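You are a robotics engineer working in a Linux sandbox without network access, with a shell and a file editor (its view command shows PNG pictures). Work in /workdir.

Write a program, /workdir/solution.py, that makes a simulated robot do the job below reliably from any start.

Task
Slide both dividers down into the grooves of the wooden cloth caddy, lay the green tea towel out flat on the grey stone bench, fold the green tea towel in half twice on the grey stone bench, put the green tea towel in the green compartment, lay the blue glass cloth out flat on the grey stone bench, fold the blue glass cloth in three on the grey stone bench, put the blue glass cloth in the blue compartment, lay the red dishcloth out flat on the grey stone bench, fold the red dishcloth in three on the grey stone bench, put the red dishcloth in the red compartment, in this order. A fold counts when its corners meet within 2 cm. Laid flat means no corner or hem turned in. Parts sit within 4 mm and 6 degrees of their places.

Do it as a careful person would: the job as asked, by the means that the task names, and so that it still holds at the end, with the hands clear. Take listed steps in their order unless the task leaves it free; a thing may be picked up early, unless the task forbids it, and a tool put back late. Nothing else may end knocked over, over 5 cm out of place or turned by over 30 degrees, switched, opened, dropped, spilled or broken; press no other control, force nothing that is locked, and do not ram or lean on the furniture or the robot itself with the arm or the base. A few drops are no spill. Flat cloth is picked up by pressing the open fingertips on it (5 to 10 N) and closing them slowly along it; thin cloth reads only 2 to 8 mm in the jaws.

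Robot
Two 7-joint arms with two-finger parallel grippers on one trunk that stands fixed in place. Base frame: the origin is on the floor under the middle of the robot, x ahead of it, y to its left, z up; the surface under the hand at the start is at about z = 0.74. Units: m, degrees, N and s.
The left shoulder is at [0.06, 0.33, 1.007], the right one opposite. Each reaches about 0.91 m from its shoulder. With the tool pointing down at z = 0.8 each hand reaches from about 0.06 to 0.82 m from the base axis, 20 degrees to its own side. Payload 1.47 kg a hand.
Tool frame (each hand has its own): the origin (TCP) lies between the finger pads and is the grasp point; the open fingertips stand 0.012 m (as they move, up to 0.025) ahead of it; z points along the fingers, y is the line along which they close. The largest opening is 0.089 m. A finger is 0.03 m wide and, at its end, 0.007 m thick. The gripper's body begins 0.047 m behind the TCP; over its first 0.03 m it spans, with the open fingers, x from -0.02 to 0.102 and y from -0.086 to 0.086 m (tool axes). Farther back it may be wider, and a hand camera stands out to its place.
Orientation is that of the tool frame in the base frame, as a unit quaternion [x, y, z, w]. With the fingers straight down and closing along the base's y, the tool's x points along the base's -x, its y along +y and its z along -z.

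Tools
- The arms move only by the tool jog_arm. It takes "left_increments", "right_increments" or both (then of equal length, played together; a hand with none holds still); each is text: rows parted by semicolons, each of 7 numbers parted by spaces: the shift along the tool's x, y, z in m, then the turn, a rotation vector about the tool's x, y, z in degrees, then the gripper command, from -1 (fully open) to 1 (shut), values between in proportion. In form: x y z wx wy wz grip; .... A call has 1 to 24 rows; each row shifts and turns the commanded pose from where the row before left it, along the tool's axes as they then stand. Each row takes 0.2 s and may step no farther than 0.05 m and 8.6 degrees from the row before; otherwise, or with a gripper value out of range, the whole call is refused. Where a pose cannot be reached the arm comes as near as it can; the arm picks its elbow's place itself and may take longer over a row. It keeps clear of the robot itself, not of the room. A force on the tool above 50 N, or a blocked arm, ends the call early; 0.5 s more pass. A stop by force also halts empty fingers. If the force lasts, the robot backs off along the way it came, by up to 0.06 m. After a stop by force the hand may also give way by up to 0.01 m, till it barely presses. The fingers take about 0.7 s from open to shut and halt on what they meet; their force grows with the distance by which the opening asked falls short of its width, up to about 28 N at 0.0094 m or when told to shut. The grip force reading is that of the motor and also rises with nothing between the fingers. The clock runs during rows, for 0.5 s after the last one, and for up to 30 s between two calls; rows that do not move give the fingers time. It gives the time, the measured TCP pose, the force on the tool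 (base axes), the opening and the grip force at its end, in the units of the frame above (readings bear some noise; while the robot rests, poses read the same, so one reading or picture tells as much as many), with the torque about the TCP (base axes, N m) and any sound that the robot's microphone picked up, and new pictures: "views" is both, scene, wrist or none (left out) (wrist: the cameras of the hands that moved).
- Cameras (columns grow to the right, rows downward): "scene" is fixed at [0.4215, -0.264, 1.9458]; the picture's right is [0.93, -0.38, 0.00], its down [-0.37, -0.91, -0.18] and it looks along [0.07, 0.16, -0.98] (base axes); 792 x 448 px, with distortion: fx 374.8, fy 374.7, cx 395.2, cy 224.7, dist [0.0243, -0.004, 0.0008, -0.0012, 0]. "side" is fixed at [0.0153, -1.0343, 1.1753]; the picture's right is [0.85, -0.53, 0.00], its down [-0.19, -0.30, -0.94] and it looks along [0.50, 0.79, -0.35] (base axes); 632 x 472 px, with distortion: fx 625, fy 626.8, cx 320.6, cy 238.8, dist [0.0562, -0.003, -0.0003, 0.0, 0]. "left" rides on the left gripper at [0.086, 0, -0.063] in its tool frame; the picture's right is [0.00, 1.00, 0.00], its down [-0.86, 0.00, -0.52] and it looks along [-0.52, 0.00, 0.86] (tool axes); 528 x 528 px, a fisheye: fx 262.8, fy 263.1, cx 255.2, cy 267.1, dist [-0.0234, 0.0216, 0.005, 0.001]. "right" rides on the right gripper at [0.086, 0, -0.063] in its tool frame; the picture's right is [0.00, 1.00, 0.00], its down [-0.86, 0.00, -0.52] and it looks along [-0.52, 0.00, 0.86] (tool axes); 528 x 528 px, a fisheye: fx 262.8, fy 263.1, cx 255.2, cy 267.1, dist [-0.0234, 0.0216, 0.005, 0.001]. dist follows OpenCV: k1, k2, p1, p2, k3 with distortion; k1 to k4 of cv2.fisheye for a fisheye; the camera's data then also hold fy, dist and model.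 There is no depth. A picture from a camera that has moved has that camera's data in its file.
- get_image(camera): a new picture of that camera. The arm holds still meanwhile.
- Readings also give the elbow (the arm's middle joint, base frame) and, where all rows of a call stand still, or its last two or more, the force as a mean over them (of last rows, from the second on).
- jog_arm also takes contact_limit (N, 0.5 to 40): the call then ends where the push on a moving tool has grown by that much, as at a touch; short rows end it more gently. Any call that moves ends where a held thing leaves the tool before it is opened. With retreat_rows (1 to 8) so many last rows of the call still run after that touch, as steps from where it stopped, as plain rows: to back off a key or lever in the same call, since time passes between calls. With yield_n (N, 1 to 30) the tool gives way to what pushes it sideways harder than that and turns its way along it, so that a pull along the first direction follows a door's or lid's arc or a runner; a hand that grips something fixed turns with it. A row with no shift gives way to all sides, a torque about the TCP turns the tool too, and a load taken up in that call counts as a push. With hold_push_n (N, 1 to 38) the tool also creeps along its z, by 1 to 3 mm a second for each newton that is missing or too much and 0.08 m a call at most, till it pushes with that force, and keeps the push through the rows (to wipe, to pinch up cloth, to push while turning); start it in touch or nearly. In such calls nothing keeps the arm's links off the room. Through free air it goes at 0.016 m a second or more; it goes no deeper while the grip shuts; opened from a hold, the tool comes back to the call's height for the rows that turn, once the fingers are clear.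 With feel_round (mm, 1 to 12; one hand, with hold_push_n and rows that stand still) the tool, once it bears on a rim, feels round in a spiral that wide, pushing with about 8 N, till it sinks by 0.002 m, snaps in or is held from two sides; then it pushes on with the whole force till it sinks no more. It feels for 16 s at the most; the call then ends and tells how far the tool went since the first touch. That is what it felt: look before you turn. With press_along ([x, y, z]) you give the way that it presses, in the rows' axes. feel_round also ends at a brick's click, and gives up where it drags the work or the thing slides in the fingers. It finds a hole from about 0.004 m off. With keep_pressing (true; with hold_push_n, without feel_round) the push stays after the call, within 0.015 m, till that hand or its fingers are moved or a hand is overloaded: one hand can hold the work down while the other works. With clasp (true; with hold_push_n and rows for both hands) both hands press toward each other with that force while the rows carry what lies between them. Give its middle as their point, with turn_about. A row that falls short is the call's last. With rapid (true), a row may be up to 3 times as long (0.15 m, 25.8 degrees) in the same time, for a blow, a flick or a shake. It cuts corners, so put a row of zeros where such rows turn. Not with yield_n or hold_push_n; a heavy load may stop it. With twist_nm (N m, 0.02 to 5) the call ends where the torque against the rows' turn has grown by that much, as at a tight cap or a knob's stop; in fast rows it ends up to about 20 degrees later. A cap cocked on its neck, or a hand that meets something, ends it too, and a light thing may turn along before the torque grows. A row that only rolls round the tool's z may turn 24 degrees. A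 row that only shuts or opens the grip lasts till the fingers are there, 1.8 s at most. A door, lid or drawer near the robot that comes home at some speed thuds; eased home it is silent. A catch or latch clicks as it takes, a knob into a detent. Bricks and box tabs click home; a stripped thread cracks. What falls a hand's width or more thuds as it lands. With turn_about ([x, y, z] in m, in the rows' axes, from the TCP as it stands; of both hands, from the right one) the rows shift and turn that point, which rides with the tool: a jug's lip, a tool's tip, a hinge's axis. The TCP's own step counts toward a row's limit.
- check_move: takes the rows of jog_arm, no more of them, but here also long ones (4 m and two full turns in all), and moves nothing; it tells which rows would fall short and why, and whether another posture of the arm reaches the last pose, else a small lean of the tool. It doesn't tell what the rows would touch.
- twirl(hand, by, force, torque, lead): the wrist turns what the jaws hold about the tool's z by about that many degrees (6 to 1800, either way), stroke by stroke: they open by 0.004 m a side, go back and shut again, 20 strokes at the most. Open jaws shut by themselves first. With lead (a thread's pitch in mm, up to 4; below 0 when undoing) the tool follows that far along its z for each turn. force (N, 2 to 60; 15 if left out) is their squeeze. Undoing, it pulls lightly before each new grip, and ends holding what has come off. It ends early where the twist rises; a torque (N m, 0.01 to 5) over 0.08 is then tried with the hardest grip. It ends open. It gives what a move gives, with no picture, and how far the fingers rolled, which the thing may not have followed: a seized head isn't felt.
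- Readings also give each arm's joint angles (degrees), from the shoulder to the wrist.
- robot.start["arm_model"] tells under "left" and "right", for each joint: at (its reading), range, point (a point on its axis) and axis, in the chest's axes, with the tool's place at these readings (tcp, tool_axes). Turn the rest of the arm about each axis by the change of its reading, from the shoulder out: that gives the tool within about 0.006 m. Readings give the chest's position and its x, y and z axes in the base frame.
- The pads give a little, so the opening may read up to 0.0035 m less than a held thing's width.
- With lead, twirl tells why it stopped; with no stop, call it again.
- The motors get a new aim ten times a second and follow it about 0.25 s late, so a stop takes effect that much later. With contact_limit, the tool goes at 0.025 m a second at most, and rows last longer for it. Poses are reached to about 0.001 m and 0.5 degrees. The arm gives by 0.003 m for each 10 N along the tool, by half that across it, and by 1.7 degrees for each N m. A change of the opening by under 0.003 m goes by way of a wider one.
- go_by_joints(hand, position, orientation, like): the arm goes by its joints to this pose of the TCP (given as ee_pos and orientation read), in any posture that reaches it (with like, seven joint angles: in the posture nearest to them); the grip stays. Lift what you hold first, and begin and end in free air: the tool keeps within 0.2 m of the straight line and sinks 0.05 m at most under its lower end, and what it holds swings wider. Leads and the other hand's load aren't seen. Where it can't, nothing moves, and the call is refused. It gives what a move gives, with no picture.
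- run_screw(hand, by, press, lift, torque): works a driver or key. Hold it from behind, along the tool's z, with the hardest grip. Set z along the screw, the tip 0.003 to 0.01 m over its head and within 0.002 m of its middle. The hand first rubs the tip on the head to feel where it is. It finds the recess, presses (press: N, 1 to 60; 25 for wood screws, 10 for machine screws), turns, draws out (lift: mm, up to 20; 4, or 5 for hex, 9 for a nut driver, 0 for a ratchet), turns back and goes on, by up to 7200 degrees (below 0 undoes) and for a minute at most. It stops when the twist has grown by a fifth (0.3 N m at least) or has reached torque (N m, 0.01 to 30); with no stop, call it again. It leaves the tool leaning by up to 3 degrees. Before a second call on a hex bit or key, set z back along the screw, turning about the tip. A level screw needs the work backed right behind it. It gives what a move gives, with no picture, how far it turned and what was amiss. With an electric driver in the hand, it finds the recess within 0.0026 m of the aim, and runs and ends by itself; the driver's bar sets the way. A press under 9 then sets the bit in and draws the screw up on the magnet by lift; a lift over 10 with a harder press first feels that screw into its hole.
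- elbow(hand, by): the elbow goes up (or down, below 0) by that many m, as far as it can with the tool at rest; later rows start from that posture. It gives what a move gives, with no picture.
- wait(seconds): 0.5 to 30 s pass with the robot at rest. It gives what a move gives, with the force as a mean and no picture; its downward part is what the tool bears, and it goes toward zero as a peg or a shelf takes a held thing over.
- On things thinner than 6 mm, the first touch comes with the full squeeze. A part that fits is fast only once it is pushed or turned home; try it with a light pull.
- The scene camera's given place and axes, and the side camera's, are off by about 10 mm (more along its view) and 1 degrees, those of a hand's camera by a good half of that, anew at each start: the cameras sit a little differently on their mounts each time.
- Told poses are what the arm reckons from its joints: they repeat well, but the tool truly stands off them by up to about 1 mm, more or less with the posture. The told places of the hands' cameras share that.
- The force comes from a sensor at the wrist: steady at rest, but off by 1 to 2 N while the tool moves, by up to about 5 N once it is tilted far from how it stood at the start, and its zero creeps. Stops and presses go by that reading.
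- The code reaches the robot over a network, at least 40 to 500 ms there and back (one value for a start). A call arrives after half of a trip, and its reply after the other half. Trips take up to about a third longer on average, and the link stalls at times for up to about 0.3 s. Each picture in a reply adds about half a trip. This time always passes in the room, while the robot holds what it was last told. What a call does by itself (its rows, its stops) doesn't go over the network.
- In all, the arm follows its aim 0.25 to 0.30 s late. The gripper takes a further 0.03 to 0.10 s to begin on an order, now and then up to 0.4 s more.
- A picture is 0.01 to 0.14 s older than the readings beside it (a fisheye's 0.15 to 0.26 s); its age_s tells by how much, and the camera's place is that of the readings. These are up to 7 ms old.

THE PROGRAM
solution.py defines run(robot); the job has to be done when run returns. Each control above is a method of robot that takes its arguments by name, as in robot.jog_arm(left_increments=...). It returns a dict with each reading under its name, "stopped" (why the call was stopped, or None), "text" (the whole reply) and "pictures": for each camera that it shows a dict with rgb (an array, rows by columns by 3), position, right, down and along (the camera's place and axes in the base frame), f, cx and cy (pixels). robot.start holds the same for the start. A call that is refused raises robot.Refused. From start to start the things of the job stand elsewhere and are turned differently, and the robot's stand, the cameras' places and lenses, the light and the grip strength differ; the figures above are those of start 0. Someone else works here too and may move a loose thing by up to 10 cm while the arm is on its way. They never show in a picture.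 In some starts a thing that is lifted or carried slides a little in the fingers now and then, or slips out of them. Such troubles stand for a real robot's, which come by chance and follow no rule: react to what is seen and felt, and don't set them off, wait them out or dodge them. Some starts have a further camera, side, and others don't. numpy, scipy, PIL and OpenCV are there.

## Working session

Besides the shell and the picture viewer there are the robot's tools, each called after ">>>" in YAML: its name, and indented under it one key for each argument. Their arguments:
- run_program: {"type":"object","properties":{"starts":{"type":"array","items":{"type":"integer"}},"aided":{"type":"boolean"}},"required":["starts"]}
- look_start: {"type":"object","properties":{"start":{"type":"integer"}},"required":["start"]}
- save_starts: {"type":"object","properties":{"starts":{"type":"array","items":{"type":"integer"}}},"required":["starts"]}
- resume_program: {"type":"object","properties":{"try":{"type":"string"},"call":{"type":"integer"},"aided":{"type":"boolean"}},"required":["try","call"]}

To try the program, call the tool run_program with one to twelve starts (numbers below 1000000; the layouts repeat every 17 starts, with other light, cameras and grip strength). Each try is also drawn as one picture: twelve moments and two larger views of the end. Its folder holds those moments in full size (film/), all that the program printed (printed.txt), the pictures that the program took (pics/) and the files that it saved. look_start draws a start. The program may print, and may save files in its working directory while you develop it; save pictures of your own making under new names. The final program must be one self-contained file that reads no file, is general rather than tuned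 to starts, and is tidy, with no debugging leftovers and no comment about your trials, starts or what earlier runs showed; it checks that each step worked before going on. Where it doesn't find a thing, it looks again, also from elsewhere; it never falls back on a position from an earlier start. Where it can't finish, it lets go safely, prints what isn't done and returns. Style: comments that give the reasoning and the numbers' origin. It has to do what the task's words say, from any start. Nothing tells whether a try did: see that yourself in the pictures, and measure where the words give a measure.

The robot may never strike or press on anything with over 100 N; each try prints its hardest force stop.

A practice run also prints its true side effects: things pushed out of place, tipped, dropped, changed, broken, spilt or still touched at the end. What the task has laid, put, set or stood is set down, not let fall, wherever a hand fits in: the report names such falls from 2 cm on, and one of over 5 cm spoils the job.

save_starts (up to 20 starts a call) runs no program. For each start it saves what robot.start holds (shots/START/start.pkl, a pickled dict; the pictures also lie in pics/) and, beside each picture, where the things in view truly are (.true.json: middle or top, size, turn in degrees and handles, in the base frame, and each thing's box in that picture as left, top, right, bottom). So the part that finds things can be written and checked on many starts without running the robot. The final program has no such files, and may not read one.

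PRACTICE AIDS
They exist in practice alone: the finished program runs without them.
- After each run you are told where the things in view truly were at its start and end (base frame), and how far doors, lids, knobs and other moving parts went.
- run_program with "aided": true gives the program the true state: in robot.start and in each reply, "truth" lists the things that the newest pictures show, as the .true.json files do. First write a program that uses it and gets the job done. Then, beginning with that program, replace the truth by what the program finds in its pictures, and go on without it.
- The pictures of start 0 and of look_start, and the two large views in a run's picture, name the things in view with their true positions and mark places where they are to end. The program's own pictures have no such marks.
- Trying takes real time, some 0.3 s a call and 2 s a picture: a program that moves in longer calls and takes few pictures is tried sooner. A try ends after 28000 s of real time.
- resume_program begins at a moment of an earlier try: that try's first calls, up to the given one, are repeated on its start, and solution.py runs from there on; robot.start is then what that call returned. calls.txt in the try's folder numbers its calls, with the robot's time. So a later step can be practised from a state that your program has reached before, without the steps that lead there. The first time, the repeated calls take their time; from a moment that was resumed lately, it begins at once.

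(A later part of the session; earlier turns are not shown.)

```bash
cd /workdir/dev; cat src/a_motion.py; cat build.py
```

```text
import itertools
import re
import time

import cv2
import numpy as np
from scipy import ndimage
from scipy.optimize import least_squares
from scipy.spatial.transform import Rotation

HANDS = ("left", "right")
OTHER = {"left": "right", "right": "left"}
SIDE = {"left": 1.0, "right": -1.0}
FULL_GAP = 0.089
EMPTY_GAP = 0.0008  # cloth reads 2 mm or more in the jaws
UPPER_ARM, FOREARM = 0.298, 0.351
BENCH_Z = 0.74
BASE_PLATE_Z = 0.728  # the plate on which the arms stand
CORNERS = np.array([[-1, -1], [1, -1], [1, 1], [-1, 1]])
UP = np.array([0.0, 0.0, 1.0])


class Trouble(Exception):
    """A step went wrong in a way that calls for a new look and a new attempt."""


class NoRoom(Trouble):
    """A move was not begun, because an arm would have hit something."""


# ---------------------------------------------------------------- geometry

def norm(v):
    return float(np.linalg.norm(v))


def unit(v):
    return np.asarray(v, float) / max(norm(v), 1e-9)


def heading(deg):
    return np.array([np.cos(np.radians(deg)), np.sin(np.radians(deg))])


def bearing(v):
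    return float(np.degrees(np.arctan2(v[1], v[0])))


def across(v):
    return np.array([-v[1], v[0]])


def wrap(deg, period=360.0):
    return (deg + period / 2) % period - period / 2


def at(xy, z):
    """Plan positions (one or many) lifted to the height z."""
    xy = np.asarray(xy, float)[..., :2]
    return np.concatenate([xy, np.broadcast_to(z, xy.shape[:-1])[..., None]], axis=-1)


def fit_line(points):
    """A point on the best line through the points, and its direction from the first to the last."""
    middle = points.mean(axis=0)
    direction = np.linalg.svd(points - middle, full_matrices=False)[2][0]
    return middle, direction * np.sign(direction @ (points[-1] - points[0]))


def crossing(first, second):
    (p, a), (q, b) = first, second
    return p + a * np.linalg.lstsq(np.column_stack([a, -b]), q - p, rcond=None)[0][0]


def turned(rotvec_deg):
    return cv2.Rodrigues(np.radians(np.asarray(rotvec_deg, float)))[0]


def tool_axes(yaw, lean=(0.0, 0.0)):
    """Fingers down, turned by yaw, then swung |lean| degrees toward the plan direction lean.

    The camera then looks toward heading(yaw) and the jaws close across that direction.
    """
    return turned([lean[1], -lean[0], 0]) @ turned([0, 0, yaw]) @ np.diag([-1.0, 1.0, -1.0])


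def tip_length(gap):
    """Fingertips ahead of the TCP: an arc from 25 mm (shut) to 12 mm (open), per the data sheet."""
    return 0.025 - 0.013 * (gap / FULL_GAP) ** 2.6


class Pose:
    """Where a hand is or shall go. yaw is not wrapped, so that it also tells the way round."""

    def __init__(self, p, yaw, lean=(0.0, 0.0), gap=0.0):
        self.p, self.yaw = np.array(p, float), float(yaw)
        self.lean, self.gap = np.array(lean, float), float(gap)

    def but(self, **changes):
        return Pose(**{**vars(self), **changes})

    def shifted(self, by):
        return self.but(p=self.p + by)

    def opened(self, gap):
        return tip_pose(self.tip, self.yaw, self.lean, gap)

    def toward(self, goal, part):
        return Pose(**{k: v + (vars(goal)[k] - v) * part for k, v in vars(self).items()})

    @property
    def axes(self):
        return tool_axes(self.yaw, self.lean)

    @property
    def tip(self):
        return self.p + self.axes[:, 2] * tip_length(self.gap)


def tip_pose(tip, yaw, lean=(0.0, 0.0), gap=0.0):
    """The pose that brings the point between the fingertips to tip."""
    return Pose(np.asarray(tip) - tool_axes(yaw, lean)[:, 2] * tip_length(gap), yaw, lean, gap)


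# ---------------------------------------------------------------- arms

class Arms:
    """Turns poses in the base frame into rows of jog_arm, and keeps the newest readings."""

    def __init__(self, robot):
        self.robot, self.read = robot, robot.start
        chest = np.array(self.read["chest position"])
        model = robot.start["arm_model"]
        self.shoulder = {h: chest + model[h]["point"][0] for h in HANDS}
        # The arms are mirror images: their first and last joints count in opposite senses.
        self.sense = {h: model[h]["axis"][0][2] for h in HANDS}
        self.asked_gap = {h: FULL_GAP for h in HANDS}

    def gap(self, hand):
        return self.read[hand + "_finger_gap"]

    def holds(self, hand):
        return self.asked_gap[hand] == 0 and self.gap(hand) > EMPTY_GAP

    def force(self, hand):
        return np.array(self.read[hand + "_contact_force"])

    def axes(self, hand):
        return Rotation.from_quat(self.read[hand + "_orientation"]).as_matrix()

    def pose(self, hand):
        p, axes = np.array(self.read[hand + "_ee_pos"]), self.axes(hand)
        lean = unit(axes[:2, 2]) * np.degrees(np.arctan2(norm(axes[:2, 2]), -axes[2, 2]))
        yaw = bearing(-(turned([lean[1], -lean[0], 0]).T @ axes)[:, 0])
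        by_wrist = self.middle_yaw(hand, p) - self.sense[hand] * self.read[hand + "_joint angles"][6]
        return Pose(p, by_wrist + wrap(yaw - by_wrist), lean, self.asked_gap[hand])

    def middle_yaw(self, hand, p):
        """The yaw at which the last joint stands mid-range; it turns 175 degrees either way."""
        return bearing(np.asarray(p)[:2] - self.shoulder[hand][:2]) + 180

    def yaws(self, hand, p, yaw, period=180.0, slack=25.0):
        """All yaws equal to this one, up to period, that leave the last joint some slack."""
        middle = self.middle_yaw(hand, p)
        options = middle + wrap(yaw - middle, period) + period * np.arange(-2, 3)
        return [float(y) for y in options if abs(y - middle) <= 175 - slack]

    def wrist(self, hand, pose):
        """By arm_model it lies 0.247 m behind the TCP and 0.076 m off the tool's axis, on the near side."""
        along = pose.axes[:, 2]
        behind = pose.p - 0.247 * along
        radial = unit(behind[:2] - self.shoulder[hand][:2])
        return behind - 0.076 * unit(np.cross(along, [-radial[1], radial[0], 0]))

    def stretch(self, hand, pose):
        """Distance from shoulder to wrist: 0.644 m when the arm is straight."""
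        return norm(self.wrist(hand, pose) - self.shoulder[hand])

    def body(self, hand, pose):
        """Centres and radii of spheres that cover the hand and, with the elbow upright, the forearm."""
        finger, link = pose.gap / 2 + 0.005, 0.03 + 0.4 * pose.gap
        parts = np.array([[0, finger, 0, 0.017], [0, -finger, 0, 0.017], [0, link, -0.05, 0.022],
                          [0, -link, -0.05, 0.022], [0.086, 0, -0.066, 0.024], [-0.045, 0, -0.07, 0.022],
                          [0, 0.02, -0.1, 0.043], [0, -0.02, -0.1, 0.043], [0, 0, -0.16, 0.05], [0, 0, -0.235, 0.058]])
        wrist = self.wrist(hand, pose)
        out = wrist - self.shoulder[hand]
        part = (UPPER_ARM ** 2 - FOREARM ** 2 + out @ out) / (2 * out @ out)
        rise = np.sqrt(max(UPPER_ARM ** 2 - part ** 2 * out @ out, 0))
        elbow = self.shoulder[hand] + part * out + rise * unit(UP - out * out[2] / (out @ out))
        return (np.vstack([pose.p + parts[:, :3] @ pose.axes.T, np.linspace(wrist, elbow, 5)]),
                np.r_[parts[:, 3], np.linspace(0.06, 0.08, 5)])

    def margins(self, poses):
        """The distances that the arms keep from each other and from the room, with these poses."""
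        bodies = {h: self.body(h, poses.get(h) or self.pose(h)) for h in HANDS}
        (left, left_radii), (right, right_radii) = bodies.values()
        apart = np.linalg.norm(left[:, None] - right, axis=-1) - left_radii[:, None] - right_radii
        # The fingers, first in a body, are there to touch things.
        room = [self.room_around(bodies[h][0][2:]) - bodies[h][1][2:] for h in poses]
        return np.concatenate([apart.min(axis=0), *room, [self.elbow_room(h, bodies[h][0]) for h in poses]])

    def elbow_room(self, hand, body):
        """The elbow has its housing on one side, out to 0.115 m, and it wanders. Once the upper arm
        tips back past the vertical, the elbow gives way sideways rather than backward."""
        wrist, elbow, shoulder = body[-5], body[-1], self.shoulder[hand]
        back = max((elbow - shoulder)[:2] @ heading(self.middle_yaw(hand, wrist)), 0)
        sideways = shoulder + [0, SIDE[hand] * 1.2 * back, UPPER_ARM]
        return float((self.room_around(np.array([elbow, sideways])) - [0.152, 0.12]).min())

    def clearance(self, poses):
        return float(self.margins(poses).min())

    def room_around(self, points):
        """How far each point is from what stands in the room."""
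        raise NotImplementedError

    def mind_elbow(self):
        """Straight moves let the left elbow wander toward the wall, by some 6 mm a row. Near the
        wall it is raised upright again. Tells how many rows may pass before the next such check."""
        def spare():
            return self.room_around(np.array([self.read["left_elbow"]]))[0] - 0.135

        if spare() < 0.035 and self.read["left_elbow"][1] - self.body("left", self.pose("left"))[0][-1, 1] > 0.015:
            before = spare()  #DEV
            self.read = self.robot.elbow(hand="left", by=0.08)
            DEV.log("ELBOW", round(before, 3), round(spare(), 3))  #DEV
        return int(np.clip(spare() / 0.005, 6, 24))

    def check_way(self, track):
        """The robot's own guard knows neither the room nor the cameras on the hands."""
        least = min(0.0, self.clearance(track[0]) - 0.003)
        if any(self.clearance(poses) < least for poses in track[1:]):
            DEV.log("NO ROOM", np.argmin([self.clearance(p) for p in track]), len(track), round(min(self.clearance(p) for p in track), 3), {h[0]: (p.p, round(p.yaw), p.lean.round()) for h, p in track[-1].items()})  #DEV
            raise NoRoom("there is no room for that move")

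    def reaches(self, hand, pose):
        return 0.16 < self.stretch(hand, pose) < 0.632

    def within_reach(self, hand, pose):
        """The pose, leaning outward about the fingertips no more than the arm needs."""
        outward = heading(self.middle_yaw(hand, pose.p) - 180)
        for degrees in range(0, 56, 2):
            option = tip_pose(pose.tip, pose.yaw, pose.lean + outward * degrees, pose.gap)
            if self.stretch(hand, option) < 0.625:
                break
        return option

    def play(self, rows, **options):
        """rows: for each hand a list of (shift, turn, opening) in tool axes."""
        text = {h + "_increments": "; ".join(
            " ".join(f"{v:.5f}" for v in (*shift, *turn, np.clip(1 - 2 * gap / FULL_GAP, -1, 1)))
            for shift, turn, gap in rows[h]) for h in rows}
        self.read = self.robot.jog_arm(**text, **options)
        for hand in rows:
            self.asked_gap[hand] = rows[hand][-1][2]
        return self.read["stopped"]

    def track(self, waypoints, speed):
        """Poses row by row, on straight lines from where the hands are through waypoints ({hand: Pose})."""
        hands = [h for h in HANDS if any(h in w for w in waypoints)]
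        track = [{h: self.pose(h) for h in hands}]
        for waypoint in waypoints:
            start = track[-1]
            goal = {**start, **waypoint}
            # A row lasts 0.2 s and may hold 0.05 m and 8.6 degrees.
            count = max(max(norm(goal[h].p - start[h].p) / (0.2 * speed),
                            norm([goal[h].yaw - start[h].yaw, *(goal[h].lean - start[h].lean)]) / 8.0)
                        for h in hands)
            count = max(1, int(np.ceil(count)))
            track += [{h: start[h].toward(goal[h], (i + 1) / count) for h in hands} for i in range(count)]
        return track

    def eased(self, track):
        """The track with the same fingertips, but the wrists swung as far as reach and room demand."""
        def posed(change):
            return {h: tip_pose(p.tip, p.yaw + c[0], p.lean + c[1:], p.gap)
                    for (h, p), c in zip(wanted.items(), change.reshape(-1, 3))}

        def faults(change):
            poses = posed(change)
            limits = [(self.stretch(h, p) - 0.618, 0.22 - self.stretch(h, p),
                       (abs(p.yaw - self.middle_yaw(h, p.p)) - 158) / 1000) for h, p in poses.items()]
            excess = np.maximum(np.r_[np.ravel(limits), 0.012 - self.margins(poses)], 0)
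            return np.r_[excess / 0.003, change / 30, (change - before) / 40]

        out, before = track[:1], np.zeros(3 * len(track[0]))
        for wanted in track[1:]:
            if norm(faults(before)) > 0.01:
                before = least_squares(faults, before, method="lm", ftol=1e-3, max_nfev=60).x
            out.append(posed(before))
        return out

    def carry(self, *waypoints, speed=0.24, **options):
        """Like move, where only the fingertips' way matters."""
        return self.move(*self.eased(self.track(waypoints, 0.9 * speed))[1:], speed=speed, **options)

    def move(self, *waypoints, speed=0.24, **options):
        """Go through waypoints in straight lines. Tells whether a touch ended it."""
        track = self.track(waypoints, speed)
        hands = list(track[0])
        self.check_way(track)
        while len(track) > 1:
            count = self.mind_elbow() if "left" in hands and not options else 24
            rows = {h: [(a[h].axes.T @ (b[h].p - a[h].p),
                         Rotation.from_matrix(a[h].axes.T @ b[h].axes).as_rotvec(degrees=True), b[h].gap)
                        for a, b in zip(track, track[1:count + 1])] for h in hands}
            loaded = [h for h in HANDS if self.holds(h)]
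            stopped = self.play(rows, **options)
            if not stopped:
                track = track[count:]
            elif "left the tool" in stopped and all(self.gap(h) > EMPTY_GAP for h in loaded):
                # Fingers that merely rested on something set this stop off too, as they rise.
                track = self.track(track[int(re.search(r"row (\d+)", stopped + "row 1")[1]):], speed)
            elif "contact_limit" in options:
                return True
            else:
                raise Trouble(stopped)
        return False

    def go(self, hand, *poses, **options):
        return self.move(*({hand: pose} for pose in poses), **options)

    def set_gap(self, gaps):
        self.play({h: [(np.zeros(3), np.zeros(3), gap)] for h, gap in gaps.items()})

    def swing(self, hand, pose):
        """Go there through free air and arrive with the elbow upright, where it clears the walls.
        Straight moves let the elbow wander, so every cycle of work holds one of these."""
        self.check_way([{hand: self.pose(hand).toward(pose, part)} for part in np.linspace(0, 1, 10)])
        middle, sense = self.middle_yaw(hand, pose.p), self.sense[hand]
        upright = [sense * (middle - 180), 10.0, 0.0, 100.0, 0.0, 80.0, sense * (middle - pose.yaw)]
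        try:
            self.read = self.robot.go_by_joints(hand=hand, position=pose.p.tolist(), like=upright,
                                                orientation=Rotation.from_matrix(pose.axes).as_quat().tolist())
        except self.robot.Refused as e:  #DEV
            DEV.log("SWING REFUSED", e); self.go(hand, pose.but(gap=self.asked_gap[hand]))  #DEV
        except self.robot.Refused:
            self.go(hand, pose.but(gap=self.asked_gap[hand]))
        if self.read["stopped"]:
            raise Trouble(self.read["stopped"])
import sys,glob,re,os
os.chdir('/workdir/dev')
src="\n\n".join(open(f).read() for f in sorted(glob.glob('src/*.py')))
if '--final' in sys.argv:
    src="\n".join(l for l in src.split("\n") if not l.rstrip().endswith('#DEV'))
else:
    src=src.replace("def run(robot)","def main(robot)")+open('devlog.py').read()+open('lay.py').read()
    open('lib.py','w').write(src)
    if '--lib' in sys.argv: sys.exit()
    for f in sys.argv[1:]: src+="\n"+open(f).read()
compile(src,'solution.py','exec')
open('/workdir/solution.py','w').write(src)
```

```bash
cd /workdir/dev; cat src/b_vision.py src/c_caddy.py
```

```text
# ---------------------------------------------------------------- pictures

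class View:
    """A picture with its camera. mount (shift in m, turn in degrees, in the camera's own axes)
    corrects the told place of the camera."""

    def __init__(self, picture, mount=np.zeros(6)):
        self.picture, self.rgb = picture, picture["rgb"]
        told = np.array([picture[k] for k in ("right", "down", "along")], float).T
        told = Rotation.from_matrix(told).as_matrix()
        self.position = np.asarray(picture["position"], float) + told @ mount[:3]
        self.axes = told @ turned(mount[3:])
        self.fisheye = picture.get("model") == "fisheye"

    def pixels(self, points):
        """Columns and rows of points in the base frame; far off the picture for what is not in view."""
        pic = self.picture
        q = (np.asarray(points, float) - self.position) @ self.axes
        k = np.r_[pic.get("dist", []), np.zeros(5)]
        off_axis = np.hypot(q[..., 0], q[..., 1]) + 1e-12
        angle = np.arctan2(off_axis, q[..., 2])
        if self.fisheye:
            a2 = angle ** 2
            scale = angle * (1 + a2 * (k[0] + a2 * (k[1] + a2 * (k[2] + a2 * k[3])))) / off_axis
            x, y = q[..., 0] * scale, q[..., 1] * scale
        else:
            depth = np.maximum(q[..., 2], 1e-3)
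            u, v = q[..., 0] / depth, q[..., 1] / depth
            r2 = u * u + v * v
            scale = 1 + r2 * (k[0] + r2 * (k[1] + r2 * k[4]))
            x = u * scale + 2 * k[2] * u * v + k[3] * (r2 + 2 * u * u)
            y = v * scale + 2 * k[3] * u * v + k[2] * (r2 + 2 * v * v)
        out = np.stack([pic["f"] * x + pic["cx"], pic.get("fy", pic["f"]) * y + pic["cy"]], axis=-1)
        out[angle > 1.05] = -1000  # the fisheye's picture circle ends about 61 degrees off its axis
        return out

    def sample(self, points, layer=None):
        """The picture (or a layer of its size) at a two-dimensional array of points."""
        layer = self.rgb if layer is None else layer
        return cv2.remap(layer.astype(np.float32), self.pixels(points).astype(np.float32), None, cv2.INTER_LINEAR)

    def sees(self, points):
        """Which points are in the picture and, for a hand's camera, above the fingers in it."""
        px = self.pixels(points)
        rows, columns = self.rgb.shape[:2]
        last_row = self.picture["cy"] + 0.10 * self.picture["f"] if self.fisheye else rows - 2
        return (px[..., 0] > 1) & (px[..., 0] < columns - 2) & (px[..., 1] > 1) & (px[..., 1] < last_row)


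class Grid:
    """A patch of a level plane, for seeing pictures from straight above. Rows go along x."""

    def __init__(self, low, high, z, cell):
        self.low, self.cell = np.array(low, float), cell
        x, y = (np.arange(low[i], high[i], cell) for i in (0, 1))
        self.xy = np.stack(np.meshgrid(x, y, indexing="ij"), axis=-1)
        self.points = at(self.xy, z)

    def value(self, layer, xy):
        index = (np.asarray(xy) - self.low) / self.cell
        flat = index.reshape(-1, 2).T
        return ndimage.map_coordinates(layer.astype(np.float32), flat, order=1).reshape(index.shape[:-1])

    def disc(self, radius):
        size = 2 * int(round(radius / self.cell)) + 1
        return cv2.getStructuringElement(cv2.MORPH_ELLIPSE, (size, size))


def balanced(picture):
    """The picture with its colour cast and exposure taken out: the stone becomes a grey of 120."""
    view = View(picture)
    grid = Grid((0.34, -0.95), (0.78, 0.48), BENCH_Z, 0.008)
    distance = np.linalg.norm(grid.points - view.position, axis=-1)
    rgb = view.sample(grid.points)[view.sees(grid.points) & (distance < 2.5 * (view.position[2] - BENCH_Z))]
    pale = rgb[(rgb.min(axis=1) > 0.72 * rgb.max(axis=1)) & (rgb.min(axis=1) > 25)]
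    if len(pale) < 30:
        return picture
    return {**picture, "rgb": (picture["rgb"] * (120 / np.median(pale, axis=0))).astype(np.float32)}


def tint(rgb, colour):
    """How strongly a pixel shows the colour, whatever the brightness: about 0 for stone, walls and
    white, 0.3 to 0.6 for the dyed cloths and the caddy's floors."""
    r, g, b = np.moveaxis(np.asarray(rgb, np.float32), -1, 0)
    if colour == "green":
        return (g - np.maximum(r, b)) / (g + 8)
    if colour == "blue":
        return (b - np.maximum(r, g)) / (b + 8)
    # Wood is reddish too, but its green stands well above its blue.
    return (r - g - 1.5 * np.abs(g - b)) / (r + 8)
# ---------------------------------------------------------------- the caddy

# The caddy's make, in its own axes: u runs along the dividers, v from the red end to the green.
CADDY_HALF = np.array([0.152, 0.210])
CADDY_WALL = 0.006
CADDY_FLOOR = BENCH_Z + 0.005
CADDY_RIM = BENCH_Z + 0.050
COMPARTMENTS = {"green": (0.1188, 0.170), "blue": (-0.0286, 0.112), "red": (-0.1477, 0.112)}  # middle, width in v
GROOVES = (0.0305, -0.0882)
LINING_HALF_LENGTH = 0.1365  # the coloured floors end short of the walls ...
LINING_INSET = 0.002  # ... and of the dividers


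class Frame:
    """Place and turn of a thing on the bench."""

    def __init__(self, x, y, yaw):
        self.centre, self.yaw = np.array([x, y], float), float(yaw)
        self.u = heading(yaw)
        self.v = across(self.u)

    def to_base(self, uv):
        return self.centre + np.asarray(uv, float) @ np.array([self.u, self.v])

    def to_own(self, xy):
        return (np.asarray(xy, float)[..., :2] - self.centre) @ np.array([self.u, self.v]).T

    def apart(self, other, period=360.0):
        """How far points 0.15 m from the middle differ between the two."""
        return norm(self.centre - other.centre) + 0.15 * abs(np.radians(wrap(self.yaw - other.yaw, period)))


def woodiness(rgb):
    r, g, b = np.moveaxis(np.asarray(rgb, np.float32), -1, 0)
    return np.minimum(g - b, 3 * (r - g) + 0.1 * r) / (r + 8)


def best_match(grid, layers, template, yaws, half):
    """Slide and turn template(uv) over the layers; gives the best frame and its score."""
    count = int(half / grid.cell)
    offsets = np.stack(np.meshgrid(*[np.arange(-count, count + 1) * grid.cell] * 2, indexing="ij"), axis=-1)
    layers = cv2.copyMakeBorder(layers.astype(np.float32), *[count] * 4, cv2.BORDER_CONSTANT)
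    best = (None, -np.inf)
    for yaw in yaws:
        weights = template(Frame(0, 0, yaw).to_own(offsets)).astype(np.float32)
        score = cv2.matchTemplate(layers, weights, cv2.TM_CCORR) / weights[weights > 0].sum()
        peak = np.unravel_index(score.argmax(), score.shape)
        if score[peak] > best[1]:
            best = (Frame(*grid.xy[peak], yaw), float(score[peak]))
    return best


def spot_caddy(view, near=None):
    """The caddy to about 5 mm, by its three floors and its rim; None if it is not in the picture."""
    def template(uv):
        beyond = (np.abs(uv) - CADDY_HALF).max(axis=-1)
        floors = [(np.abs(uv[..., 0]) < LINING_HALF_LENGTH) & (np.abs(uv[..., 1] - middle) < width / 2 - LINING_INSET)
                  for middle, width in COMPARTMENTS.values()]
        rim = 3.0 * (np.abs(beyond + 0.004) < 0.005) - 2.0 * (np.abs(beyond - 0.009) < 0.005)
        return np.stack([np.where(f, 1.0, -0.5 * (beyond < 0.02)) for f in floors] + [rim], axis=-1)

    def search(low, high, cell, yaws):
        grid = Grid(low, high, CADDY_FLOOR, cell)
        floor, rim = view.sample(grid.points), view.sample(at(grid.xy, CADDY_RIM))
        layers = np.stack([tint(floor, c) > 0.14 for c in COMPARTMENTS] + [woodiness(rim) > 0.12], axis=-1)
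        return best_match(grid, layers, template, yaws, 0.28)

    if near is None:
        frame, _ = search((0.1, -0.9), (1.0, 0.9), 0.01, np.arange(0, 360, 5))
    else:
        frame, _ = search(near.centre - 0.42, near.centre + 0.42, 0.01, near.yaw + np.arange(-40, 41, 5))
    frame, score = search(frame.centre - 0.3, frame.centre + 0.3, 0.004, frame.yaw + np.arange(-5, 6, 1))
    DEV.log("spot caddy", frame.centre, frame.yaw, round(score, 2))  #DEV
    return frame if score > 0.22 else None


def lining_edges(view, caddy, reach, colours, walls):
    """Where the edges of the coloured floors show, looked for within reach of where caddy puts them.
    walls: v of the dividers that stand in it. Gives the model's points and normals, and the pixels."""
    steps = np.linspace(-reach, reach, 41)
    eye, found = caddy.to_own(view.position), []
    for colour in colours:
        middle, width = COMPARTMENTS[colour]
        half = np.array([LINING_HALF_LENGTH, width / 2 - LINING_INSET])
        sides = [(np.array([0, middle]) + n * half + across(n) * t, n)
                 for n in np.array([[1.0, 0], [-1, 0], [0, 1], [0, -1]])
                 for t in np.arange(0.015 - abs(across(n) @ half), abs(across(n) @ half) - 0.014, 0.006)]
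        uv, normal = (np.array(a) for a in zip(*sides))
        # The line of sight has to leave by the open top without crossing a wall or a divider.
        at_rim = uv + (eye - uv) * (CADDY_RIM - CADDY_FLOOR) / (view.position[2] - CADDY_FLOOR)
        keep = (np.abs(at_rim) < CADDY_HALF - CADDY_WALL - 0.003).all(axis=1)
        for v in walls:
            keep &= (at_rim[:, 1] - v) * np.sign(uv[:, 1] - v) > 0.007
        keep &= view.sees(at(caddy.to_base(uv), CADDY_FLOOR))
        if not keep.any():
            continue
        uv, normal = uv[keep], normal[keep]
        profile = view.sample(at(caddy.to_base(uv[:, None] + steps[:, None] * normal[:, None]), CADDY_FLOOR))
        inner, outer = profile[:, :6].mean(axis=1), profile[:, -6:].mean(axis=1)
        keep = (tint(inner, colour) > 0.14) & (tint(outer, colour) < 0.1)
        if keep.sum() < 5:
            continue
        # The share of floor colour in each sample, blind to how brightly the wood is lit.
        wood = unit(np.median(outer[keep], axis=0))
        own = inner - np.outer(inner @ wood, wood)
        share = np.einsum("nsc,nc->ns", profile, own) / ((own ** 2).sum(axis=1)[:, None] + 1e-6)
        offset = (np.clip(2 * share - 0.5, 0, 1).mean(axis=1) - 0.5) * (2 * reach * 41 / 40)
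        pixels = view.pixels(at(caddy.to_base(uv + offset[:, None] * normal), CADDY_FLOOR))
        found.append(np.hstack([uv, normal, pixels])[keep])
    found = np.vstack(found) if found else np.zeros((0, 6))
    return found[:, :2], found[:, 2:4], found[:, 4:]


def fit_caddy(pictures, caddy, mount, free, colours=tuple(COMPARTMENTS), walls=()):
    """Fit the floors' edges in pictures of one camera. free names what may change: "caddy", "mount".
    Gives both, or None where the edges do not fit."""
    # The mounts are off by some 5 to 10 mm and 0.5 to 1 degree; a tight prior holds a part fixed.
    spread = np.r_[np.array([0.05, 0.05, 10]) * (1 if "caddy" in free else 1e-5),
                   np.repeat([0.006, 0.6], 3) * (1 if "mount" in free else 1e-4)]
    first = np.r_[caddy.centre, caddy.yaw, mount]

    def misses(z):
        x, out = first + z * spread, []
        for picture, (uv, normal, seen) in zip(pictures, edges):
            view, frame = View(picture, x[3:]), Frame(*x[:3])
            a, b = (view.pixels(at(frame.to_base(p), CADDY_FLOOR)) for p in (uv, uv + 0.002 * normal[:, ::-1]))
            along = (b - a) / (np.linalg.norm(b - a, axis=1, keepdims=True) + 1e-9)
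            out.append((seen - a)[:, 0] * along[:, 1] - (seen - a)[:, 1] * along[:, 0])
        return np.concatenate(out + [0.2 * z])

    z = np.zeros(9)
    for reach in (0.016, 0.009, 0.006, 0.006):
        x = first + z * spread
        edges = [lining_edges(View(p, x[3:]), Frame(*x[:3]), reach, colours, walls) for p in pictures]
        normals = np.abs(np.vstack([e[1] for e in edges]))
        if normals.sum(axis=0).min() < 6:
            return None
        z = least_squares(misses, z, loss="soft_l1", f_scale=0.3, max_nfev=25).x
    x = first + z * spread
    DEV.log("fit caddy", x, "n", normals.sum(axis=0), "median miss", np.median(np.abs(misses(z))).round(3))  #DEV
    return (Frame(*x[:3]), x[3:]) if np.median(np.abs(misses(z))) < 0.6 else None


# ---------------------------------------------------------------- the dividers and the bench

DIVIDER_HALF_LENGTH = 0.1445
DIVIDER_HEIGHT = 0.045
DIVIDER_TOP = BENCH_Z + 0.049  # as it stands in its tray
TRAY_HALF = np.array([0.165, 0.05])
BENCH_DEPTH = 0.564


def spot_tray(view, caddy, near=None):
    """The pink tray, on the right hand's half of the bench, to about 1 cm; None if it is not in the picture."""
    def template(uv):
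        beyond = (np.abs(uv) - TRAY_HALF).max(axis=-1)
        return np.where(beyond < 0, 1.0, -1.0 * (beyond < 0.03))

    low, high = ((0.1, -1.0), (1.0, 0.0)) if near is None else (near.centre - 0.35, near.centre + 0.35)
    grid = Grid(low, high, BENCH_Z + 0.01, 0.006)
    r, g, b = np.moveaxis(view.sample(grid.points), -1, 0)
    # Pink has more red and more blue than green; stone, wood and the red cloth lack the one or the other.
    pink = (r > 1.2 * g) & (r < 1.95 * g) & (b > 0.92 * g) & (r > 1.08 * b) & (r > 35)
    pink &= (np.abs(caddy.to_own(grid.xy)) > CADDY_HALF).any(axis=-1)
    frame, score = best_match(grid, pink, template, np.arange(0, 180, 3), 0.21)
    DEV.log("spot tray", frame.centre, frame.yaw, round(score, 2))  #DEV
    return frame if score > 0.3 else None


def fit_divider(view, guess, top):
    """The bright top edge of an upright divider, within 12 mm of guess and seen from above, or None."""
    frame = guess
    for reach in (0.012, 0.004):
        u, v = np.arange(-0.18, 0.1801, 0.0005), np.arange(-0.02, 0.0201, 0.00025)
        uv = np.stack(np.meshgrid(u, v, indexing="ij"), axis=-1)
        white = view.sample(at(frame.to_base(uv), top)).min(axis=-1)
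        smooth = ndimage.gaussian_filter(white, (6, 4))
        # A 5 mm edge stands out against what lies 6 mm (24 samples) to either side.
        ridge = smooth - np.maximum(np.roll(smooth, 24, axis=1), np.roll(smooth, -24, axis=1))
        rows = np.flatnonzero(np.abs(u) < 0.125)[::10]
        peaks = np.where(np.abs(v) < reach, ridge[rows], -np.inf).argmax(axis=1)
        if np.median(ridge[rows, peaks] / (smooth[rows, peaks] + 5)) < 0.15:
            return None
        middles = []
        for row, peak in zip(rows, peaks):
            band = slice(peak - 20, peak + 21)
            above = np.clip((smooth[row, band] - smooth[row, peak]) / max(ridge[row, peak], 1) + 0.6, 0, 0.3)
            middles.append(v[band] @ above / above.sum())
        slope, offset = least_squares(lambda x: x[0] * u[rows] + x[1] - middles, [0, np.median(middles)],
                                      loss="soft_l1", f_scale=2e-4).x
        line = ndimage.map_coordinates(white, [np.arange(len(u)), (slope * u + offset - v[0]) / 0.00025],
                                       order=1, mode="nearest")
        # Whatever is darker than the white edge counts alike, so that only its own ends stand out.
        level = np.median(line[rows])
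        rise = ndimage.gaussian_filter1d(np.maximum(line / level, 0.72), 3, order=1)
        shifts = np.arange(-0.03, 0.03, 0.0002)
        ends = np.interp(shifts - DIVIDER_HALF_LENGTH, u, rise) - np.interp(shifts + DIVIDER_HALF_LENGTH, u, rise)
        shift = shifts[ends.argmax()]
        frame = Frame(*frame.to_base([shift, offset + slope * shift]), frame.yaw + np.degrees(np.arctan(slope)))
    DEV.log("fit divider", frame.centre, round(frame.yaw, 2), "ends", u[:140][rise[:140].argmax()], u[-140:][rise[-140:].argmin()])  #DEV
    return frame


def spot_board(view, low, high, upright):
    """The two ends of a loose divider, as they show at half the caddy's height, or None.
    upright: the frames of the dividers that stand where they should."""
    white = (np.asarray(view.rgb).min(axis=-1) > 150).astype(np.uint8)
    for frame in upright:
        for xy in frame.to_base(np.linspace([-0.15, 0], [0.15, 0], 80)):
            cv2.line(white, *view.pixels([at(xy, CADDY_FLOOR), at(xy, CADDY_RIM)]).astype(int).tolist(), 0, 11)
    grid = Grid(low, high, BENCH_Z + 0.025, 0.003)
    r, g, _ = np.moveaxis(view.sample(grid.points), -1, 0)
    cream = (view.sample(grid.points, white) > 0.3) & view.sees(grid.points) & (r > 1.025 * g)

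    def template(uv):
        return (np.abs(uv[..., 0]) < 0.14) * ((np.abs(uv[..., 1]) < 0.004) - 0.5 * (np.abs(np.abs(uv[..., 1]) - 0.05) < 0.004))

    frame, score = best_match(grid, cream, template, np.arange(0, 180, 2), 0.16)
    DEV.log("spot board", frame.centre, frame.yaw, round(score, 2)); DEV.img("board", np.hstack([view.sample(grid.points), 255 * cream[..., None].repeat(3, -1)]))  #DEV
    if score < 0.25:
        return None
    line = (np.abs(frame.to_own(grid.xy)) < [0.14, 0.004]).all(axis=-1)
    labels = ndimage.label(cream & (np.abs(frame.to_own(grid.xy)) < [0.2, 0.06]).all(axis=-1), np.ones((3, 3)))[0]
    points = grid.xy[np.isin(labels, labels[line]) & (labels > 0)]
    middle, direction = fit_line(points)
    return at(middle + np.outer(np.percentile((points - middle) @ direction, [1, 99]), direction), BENCH_Z + 0.025)


def locate_board(views, ends):
    """Middle and direction of a board's long axis, from how its ends show in two views, one from either side."""
    normals = [unit(np.cross(*(pair - view.position))) for view, pair in zip(views, ends)]
    # Each view puts the axis in one plane, and its sight lines to the ends cross the other view's plane there.
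    points = [view.position + (end - view.position) * ((other.position - view.position) @ normal) / ((end - view.position) @ normal)
              for view, pair, other, normal in zip(views, ends, views[::-1], normals[::-1]) for end in pair]
    return np.mean(points, axis=0), unit(np.cross(*normals))


def bench_limits(across_view, end_view):
    """x of the bench's front edge and of the wall behind it, from a view across the bench, and y of
    the wall at its left end, from a view toward that."""
    grid = Grid((0.12, -0.1), (1.05, 0.8), BENCH_Z, 0.003)
    x, y = grid.xy[:, 0, 0], grid.xy[0, :, 1]

    def profile(view, where, axis):
        """The typical colour along one axis of the bench; the median passes over what lies on it."""
        hidden = np.repeat(~(view.sees(grid.points) & where)[..., None], 3, axis=-1)
        line = np.ma.median(np.ma.masked_array(view.sample(grid.points) + 3, hidden), axis=axis)
        known = np.flatnonzero((~hidden[..., 0]).sum(axis=axis) > 15)
        return np.array([np.interp(np.arange(len(line)), known, line.data[known, c]) for c in range(3)])

    def wall_foot(r, g, b):
        """A wall's foot is a dark crease, beyond which the hue turns from greenish to bluish."""
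        return 2 * ndimage.gaussian_filter1d(np.log(g), 3, order=2) + ndimage.gaussian_filter1d(np.log(b / g), 3, order=1)

    along_x = profile(across_view, (y < 0.3)[None, :], 1)
    front = x[np.where((x > 0.18) & (x < 0.45), ndimage.gaussian_filter1d(along_x[1], 1.5, order=1), -np.inf).argmax()]
    back = x[np.where(np.abs(x - front - BENCH_DEPTH) < 0.03, wall_foot(*along_x), -np.inf).argmax()]
    along_y = profile(end_view, ((x > front + 0.02) & (x < back - 0.02))[:, None], 0)
    left = y[np.where(y > 0.42, wall_foot(*along_y), -np.inf).argmax()]
    return float(front + 0.006), float(back - 0.012), float(left - 0.012)  # less the width of the blur
```

```bash
cd /workdir/dev; cat src/e_work.py src/f_dividers.py
```

```text
# ---------------------------------------------------------------- the workplace

class Workplace(Arms):
    """The arms together with what is known of the room: bench, walls, caddy and camera mounts."""

    def __init__(self, robot):
        super().__init__(robot)
        self.mount = {camera: np.zeros(6) for camera in (*HANDS, "scene")}
        self.caddy = self.tray = None
        self.front, self.back, self.left_wall = -np.inf, np.inf, np.inf
        self.seated = []  # the grooves that hold a divider

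    def room_around(self, points):
        x, y, z = points.T
        room = np.min([self.back - x, self.left_wall - y, z - np.where(x < self.front, BASE_PLATE_Z, BENCH_Z)], axis=0)
        return np.minimum(room, self.from_caddy(points)) if self.caddy else room

    def from_caddy(self, points):
        beyond = np.column_stack([np.abs(self.caddy.to_own(points)) - CADDY_HALF, points[:, 2] - CADDY_RIM])
        return np.linalg.norm(np.maximum(beyond, 0), axis=1)

    def free_floor(self, xy):
        """How far each plan position is from the caddy's walls and dividers, the tray and the bench's edge."""
        uv = self.caddy.to_own(xy)
        beyond = (np.abs(uv) - CADDY_HALF).max(axis=1)
        free = np.where(beyond > 0, beyond, np.minimum(-beyond - CADDY_WALL, np.abs(uv[:, 1:] - self.seated).min(axis=1, initial=1)))
        if self.tray:
            free = np.minimum(free, (np.abs(self.tray.to_own(xy)) - TRAY_HALF).max(axis=1))
        return np.minimum(free, xy[:, 0] - self.front + 0.02)

    def picture(self, camera):
        # A fisheye's picture is up to 0.26 s older than its told place, so the hand rests that long.
        time.sleep(0.25)
        return balanced(self.robot.get_image(camera=camera)["pictures"][camera])

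    def look(self, camera):
        return View(self.picture(camera), self.mount[camera])

    def viewpoint(self, hand, xy, height, yaw):
        """A pose that shows xy on the bench in the middle of the picture's free part. That lies about
        8 degrees ahead of the plumb line of the camera, which sits 0.086 m behind the fingers."""
        ahead = 0.086 - 0.14 * (height + 0.063)
        return self.within_reach(hand, Pose(at(xy + ahead * heading(yaw), BENCH_Z + height), yaw, gap=FULL_GAP))

    def rest(self, hand):
        """Out of the other hand's way, with the camera turned outward."""
        return Pose([0.40, 0.30 * SIDE[hand], 1.05], 180 + 80 * SIDE[hand], gap=self.asked_gap[hand])

    def rise(self, hand, z):
        pose = self.pose(hand)
        if pose.p[2] < z - 0.01:
            self.go(hand, self.within_reach(hand, pose.but(p=at(pose.p, z))))

    def survey(self):
        """Find the caddy, and use it as a target to measure how both hand cameras really sit."""
        self.swing("right", self.rest("right"))
        bench_pictures = []
        for pose in (Pose([0.52, 0.2, 1.06], 90), Pose([0.5, 0.34, 1.06], 90, lean=(0, 20))):
            self.swing("left", pose)
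            bench_pictures.append(self.picture("left"))
        for _ in range(4):
            if self.calibrate_right():
                break
        else:
            raise Trouble("the caddy was not found")
        for _ in range(3):
            if self.calibrate_left():
                break
        self.front, self.back, self.left_wall = bench_limits(*(View(p, self.mount["left"]) for p in bench_pictures))
        self.measure_front()
        DEV.log("bench", self.front, self.back, self.left_wall)  #DEV

    def measure_front(self):
        """A finger has to pass close by the bench's edge, so that is looked at from straight above."""
        self.swing("right", Pose([self.front, -0.03, BENCH_Z + 0.14], 270, gap=FULL_GAP))
        grid = Grid((self.front - 0.03, -0.03), (self.front + 0.025, 0.09), BENCH_Z, 0.001)
        brightness = np.median(self.look("right").sample(grid.points).min(axis=-1), axis=1)
        self.front = float(grid.xy[ndimage.gaussian_filter1d(brightness, 1.5, order=1).argmax(), 0, 0])
        self.swing("right", self.rest("right"))

    def calibrate_right(self):
        self.swing("right", self.rest("right"))
        caddy = spot_caddy(self.look("right")) or spot_caddy(self.look("scene"))
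        if caddy is None:
            return False
        # Turning the hand tells the camera's offset from the caddy's place, and shifting it tells
        # the camera's turn from the caddy's.
        pictures = []
        for turn, offset, height in ((-90, (0.05, 0.07), 0.27), (0, (-0.10, 0.0), 0.2), (90, (0.03, -0.08), 0.15)):
            target = caddy.centre + offset
            self.swing("right", self.viewpoint("right", target, height, self.middle_yaw("right", target) + turn))
            pictures.append(self.picture("right"))
        spotted = [spot_caddy(View(p), caddy) for p in pictures]
        if None in spotted:
            return False
        # A first guess: the place at which the caddy shows is its own, less the camera's offset.
        effect = np.vstack([np.hstack([np.eye(2), -View(p).axes[:2, :2]]) for p in pictures])
        shown = np.concatenate([s.centre for s in spotted])
        guess = np.linalg.lstsq(effect, shown, rcond=None)[0]
        if np.abs(effect @ guess - shown).max() > 0.015:
            return False  # it was moved between two pictures
        fit = fit_caddy(pictures, Frame(*guess[:2], spotted[1].yaw), np.r_[0.7 * guess[2:], np.zeros(4)], ("caddy", "mount"))
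        if fit:
            self.caddy, self.mount["right"] = fit
        return bool(fit)

    def calibrate_left(self):
        self.swing("right", self.viewpoint("right", self.caddy.centre * [0.85, 1] - [0, 0.17], 0.25, 100))
        pictures = []
        for yaw, offset, height in ((265, (-0.04, 0.16), 0.27), (180, (-0.08, 0.15), 0.2)):
            self.swing("left", self.viewpoint("left", self.caddy.centre + offset, height, yaw))
            pictures.append(self.picture("left"))
        self.swing("left", self.rest("left"))
        self.go("right", self.viewpoint("right", self.caddy.centre, 0.25, 100))
        before = self.caddy
        if not self.see_caddy(self.picture("right")) or self.caddy.apart(before) > 0.003:
            return False
        fit = fit_caddy(pictures, self.caddy, np.zeros(6), ("mount",))
        if fit:
            self.mount["left"] = fit[1]
        return bool(fit)

    def see_caddy(self, picture):
        """Check the caddy's place in a picture of the right hand, and follow it if it was moved."""
        rough = spot_caddy(View(picture, self.mount["right"]), self.caddy)
        fit = rough and fit_caddy([picture], rough, self.mount["right"], ("caddy",), walls=self.seated)
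        if fit:
            self.caddy = fit[0]
        elif rough and rough.apart(self.caddy) > 0.012:
            self.caddy = rough
        return bool(fit)
# ---------------------------------------------------------------- setting the dividers

class Dividers:
    """Moves the dividers from their tray into the grooves, with the right hand."""

    GRIP = DIVIDER_HEIGHT - 0.006  # the TCP over the divider's foot; the pads then cover 31 of its 45 mm
    OPENING = 0.03  # the neighbour in the tray stands 44 mm away

    def __init__(self, work):
        self.work = work
        self.spare = Frame(work.front + 0.22, -0.86, 0)  # free bench, on which one is stood to be gripped anew

    def set_next(self):
        w = self.work
        groove = next(v for v in GROOVES if v not in w.seated)
        try:
            self.take(*self.find())
            self.insert(groove)
        except Trouble as trouble:  #DEV
            DEV.log("TROUBLE", trouble); w.holds("right") and self.stand_aside()  #DEV
        except Trouble:
            if w.holds("right"):
                self.stand_aside()
        self.inspect()

    def set_both(self):
        for _ in range(9):
            if len(self.work.seated) == len(GROOVES):
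                return
            self.set_next()
        raise Trouble("a divider would not go into its grooves")

    def yaw_for(self, frame):
        w = self.work
        return min(w.yaws("right", frame.centre, frame.yaw), key=lambda y: abs(y + 20 - w.middle_yaw("right", frame.centre)))

    def find_tray(self):
        w = self.work
        tray = w.tray
        for _ in range(6):
            if tray is None:
                w.swing("right", Pose([0.45, -0.55, 1.08], 160))
                tray = spot_tray(w.look("right"), w.caddy) or spot_tray(w.look("scene"), w.caddy)
                continue
            w.swing("right", w.viewpoint("right", tray.centre, 0.27, self.yaw_for(tray)))
            view = w.look("right")
            tray, aimed = spot_tray(view, w.caddy, tray), tray
            if tray and tray.apart(aimed, 180) < 0.03:
                w.tray = tray
                return view
        raise Trouble("the tray with the dividers was not found")

    def find(self):
        """The next divider, standing upright, and the height of its top. One that has gone astray comes first."""
        w = self.work
        view = self.find_tray()
        slots = [Frame(*w.tray.to_base([0, v]), w.tray.yaw) for v in (-0.022, 0.022)]
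        found = [d for d in (fit_divider(view, slot, DIVIDER_TOP) for slot in slots) if d]
        if len(found) + len(w.seated) < len(GROOVES):
            upright = found + [Frame(*w.caddy.to_base([0, v]), w.caddy.yaw) for v in w.seated]
            stray = self.standing_aside() or self.retrieve(upright)
            if stray:
                return stray, BENCH_Z + DIVIDER_HEIGHT
        if not found:
            raise Trouble("no divider was found")
        return min(found, key=lambda d: norm(d.centre - w.caddy.centre)), DIVIDER_TOP

    def standing_aside(self):
        w = self.work
        w.go("right", w.viewpoint("right", self.spare.centre, 0.25, self.yaw_for(self.spare)))
        return fit_divider(w.look("right"), self.spare, BENCH_Z + DIVIDER_HEIGHT)

    def take(self, divider, top):
        w = self.work
        yaw = self.yaw_for(divider)
        w.go("right", w.viewpoint("right", divider.centre, 0.25, yaw))
        divider = fit_divider(w.look("right"), divider, top)
        if divider is None:
            raise Trouble("the divider has been moved")
        grip = Pose(at(divider.centre, top - DIVIDER_HEIGHT + self.GRIP), yaw + wrap(divider.yaw - yaw, 180), gap=self.OPENING)
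        w.go("right", grip.shifted(UP * 0.04))
        if w.go("right", grip, contact_limit=4):
            w.go("right", grip.shifted(UP * 0.1))
            raise Trouble("the fingers met something on their way round the divider")
        w.set_gap({"right": 0.0})
        w.go("right", Pose(at(grip.p, CADDY_RIM + self.GRIP + 0.014), grip.yaw), speed=0.08)
        w.check_hold(["right"])

    def insert(self, groove):
        """The grooves are 1.5 mm wider than the divider. Its foot feels for them in growing circles."""
        w = self.work
        mouth = CADDY_RIM + self.GRIP
        for _ in range(4):
            caddy = w.caddy
            place = Frame(*caddy.to_base([0, groove]), caddy.yaw)
            yaw = min(w.yaws("right", place.centre, place.yaw), key=lambda y: abs(y - w.pose("right").yaw))
            DEV.fumble(w, Pose(at(place.centre, mouth + 0.014), yaw))  #DEV
            w.go("right", Pose(at(place.centre, mouth + 0.014), yaw), speed=0.15)
            w.check_hold(["right"])
            w.see_caddy(w.picture("right"))
            if w.caddy.apart(caddy) < 0.005:
                break
        place = Frame(*w.caddy.to_base([0, groove]), w.caddy.yaw)
        aim = Pose(at(place.centre, mouth + 0.002), yaw + wrap(place.yaw - yaw, 180))
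        if w.go("right", aim, contact_limit=5):
            raise Trouble("the divider has slid in the fingers")
        w.go("right", aim)
        for radius in (0, 0.0015, 0.0025, 0.0035, 0.0045, 0.0045, 0.0045):
            z = w.pose("right").p[2]
            ring = [aim.but(p=at(place.to_base(radius * heading(a)), z)) for a in range(0, 361, 45)]
            w.go("right", *ring[:9 if radius else 3], aim.but(p=at(place.centre, z)), hold_push_n=2)
            # An end that still rides on a rib tilts the hand with 0.3 N m.
            depth, tilting = mouth - w.pose("right").p[2], abs(np.dot(w.read["right_wrist_torque"][:2], place.v))
            DEV.log("depth", radius, round(depth, 4), "off", place.to_own(w.pose("right").p), "tilt torque", round(tilting, 2))  #DEV
            if depth > (0.012 if tilting < 0.1 else 0.024):
                break
        else:
            raise Trouble("the divider does not enter its grooves")
        w.go("right", w.pose("right").but(p=at(w.pose("right").p, mouth - DIVIDER_HEIGHT - 0.008)), contact_limit=6)
        DEV.log("depth end", mouth - w.pose("right").p[2])  #DEV
        if w.pose("right").p[2] > mouth - DIVIDER_HEIGHT + 0.011:  # it may have slid that far in the fingers
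            raise Trouble("the divider is stuck")
        w.set_gap({"right": self.OPENING})

    def stand_aside(self, station=0.0):
        """Press the divider on the bench, which levels it, and let go. station: the TCP along it, from its middle."""
        w = self.work
        w.rise("right", CADDY_RIM + 0.1)
        over = Pose(at(self.spare.to_base([-station, 0]), CADDY_RIM + 0.1), 180)
        w.go("right", over, over.but(p=at(over.p, BENCH_Z + 0.08)), speed=0.15)
        w.go("right", over.but(p=at(over.p, BENCH_Z + 0.02)), contact_limit=8)
        w.set_gap({"right": min(w.gap("right") + 0.02, FULL_GAP)})
        w.rise("right", CADDY_RIM + 0.07)

    def retrieve(self, upright):
        """Look for a divider that has fallen, and stand it on the bench."""
        w = self.work
        bounds = (w.front - 0.02, -1.1), (w.back, w.lane_right() + 0.08)
        spots = (w.caddy.centre + w.tray.centre) / 2, w.caddy.centre, self.spare.centre + [0, 0.1]
        ends = next((e for e in (spot_board(w.look_right(xy, 0.36), *bounds, upright) for xy in spots) if e is not None), None)
        if ends is None:
            return None
        frame, views = Frame(*ends.mean(axis=0)[:2], bearing(ends[1] - ends[0])), []
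        for side in (-0.06, 0.06):
            w.swing("right", w.viewpoint("right", frame.to_base([0, side]), 0.28, self.yaw_for(frame)))
            views.append(w.look("right"))
        ends = [spot_board(view, frame.centre - 0.25, frame.centre + 0.25, upright) for view in views]
        if any(pair is None for pair in ends):
            return None
        middle, axis = locate_board(views, ends)
        DEV.log("BOARD", middle, axis, [t.get("centre") or t.get("middle") for t in DEV.truth.get("caddy divider", [])])  #DEV
        if not BENCH_Z - 0.01 < middle[2] < CADDY_RIM + 0.06:
            return None
        yaw = self.yaw_for(Frame(*middle[:2], bearing(axis)))
        axis = axis * np.sign(axis[:2] @ heading(yaw))

        def room(station):
            fingers = (middle + station * axis)[:2] + np.outer([-0.038, 0.038], heading(yaw + 90))
            return min(w.free_floor(fingers).min(), 0.02) - 0.1 * abs(station)

        station = max(np.linspace(-0.05, 0.05, 11), key=room)
        tip = middle + station * axis
        grip = tip_pose(at(tip, max(tip[2] - 0.02, BENCH_Z)), yaw, np.degrees(np.arcsin(axis[2])) * heading(yaw)).but(gap=0.068)
        w.go("right", grip.shifted(UP * 0.07))
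        if w.go("right", grip, contact_limit=4):
            w.go("right", w.pose("right").shifted(UP * 0.004))  # the fingers grow that much longer as they close
        w.set_gap({"right": 0.0})
        w.go("right", w.pose("right").shifted(UP * 0.13), speed=0.08)
        DEV.log("BOARD gap", w.gap("right"), station)  #DEV
        w.check_hold(["right"])
        self.stand_aside(self.turn_upright(station) if w.gap("right") > DIVIDER_HEIGHT - 0.004 else station)
        return self.standing_aside()

    def turn_upright(self, station):
        """The right hand holds a divider flat, by its edges. The left takes it over by its faces, with both
        hands tilted 45 degrees toward each other, and hands it back upright. Gives the new station."""
        w = self.work
        middle = np.array([0.44, -0.06, BENCH_Z + 0.16])

        def hold(along, yaw, tilt, depth, gap):
            tip = middle + at(along * heading(yaw), 0) + depth * tool_axes(yaw, (0, tilt))[:, 2]
            return tip_pose(tip, yaw, (0, tilt)).but(gap=gap)

        w.swing("right", hold(station, 180, 45, 0.015, 0.0))
        w.travel({"left": Pose([0.48, 0.2, 1.0], 200, gap=0.05)})
        w.swing("left", hold(-0.12, 180, -45, -0.06, 0.05))
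        w.go("left", hold(-0.12, 180, -45, 0.008, 0.05), contact_limit=5)
        w.set_gap({"left": 0.0})
        DEV.log("BOARD left", w.gap("left"), w.force("left")); DEV.snap("left", "over")  #DEV
        if w.holds("left"):
            w.set_gap({"right": 0.075})
            w.go("right", hold(station, 180, 45, -0.07, 0.075), hold(-0.14, 90, 10, -0.07, 0.05))
            w.go("left", hold(-0.12, 270, 0, 0.008, 0.0))
            station = -0.04
            w.go("right", hold(station, 90, 0, -0.04, 0.05), hold(station, 90, 0, 0.008, 0.05))
            w.set_gap({"right": 0.0})
            DEV.log("BOARD right", w.gap("right"), w.force("right"))  #DEV
        w.set_gap({"left": 0.05})
        w.go("left", w.pose("left").shifted(-0.07 * w.pose("left").axes[:, 2] + [0, 0.03, 0]))
        w.swing("left", Pose([0.48, 0.3, 1.03], 260))
        return station

    def inspect(self):
        """See from above which grooves hold a divider that is level with the rim."""
        w = self.work
        w.rise("right", CADDY_RIM + 0.07)
        yaw = min(w.yaws("right", w.caddy.centre, w.caddy.yaw), key=lambda y: abs(y - w.pose("right").yaw))
        w.go("right", w.viewpoint("right", w.caddy.to_base([0, np.mean(GROOVES)]), 0.26, yaw))
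        picture = w.picture("right")
        w.see_caddy(picture)
        w.seated = []
        for groove in GROOVES:
            place = Frame(*w.caddy.to_base([0, groove]), w.caddy.yaw)
            divider = fit_divider(View(picture, w.mount["right"]), place, CADDY_RIM)
            DEV.log("seated?", divider and place.to_own(divider.centre))  #DEV
            if divider and abs(place.to_own(divider.centre)[1]) < 0.003:
                w.seated.append(groove)
```

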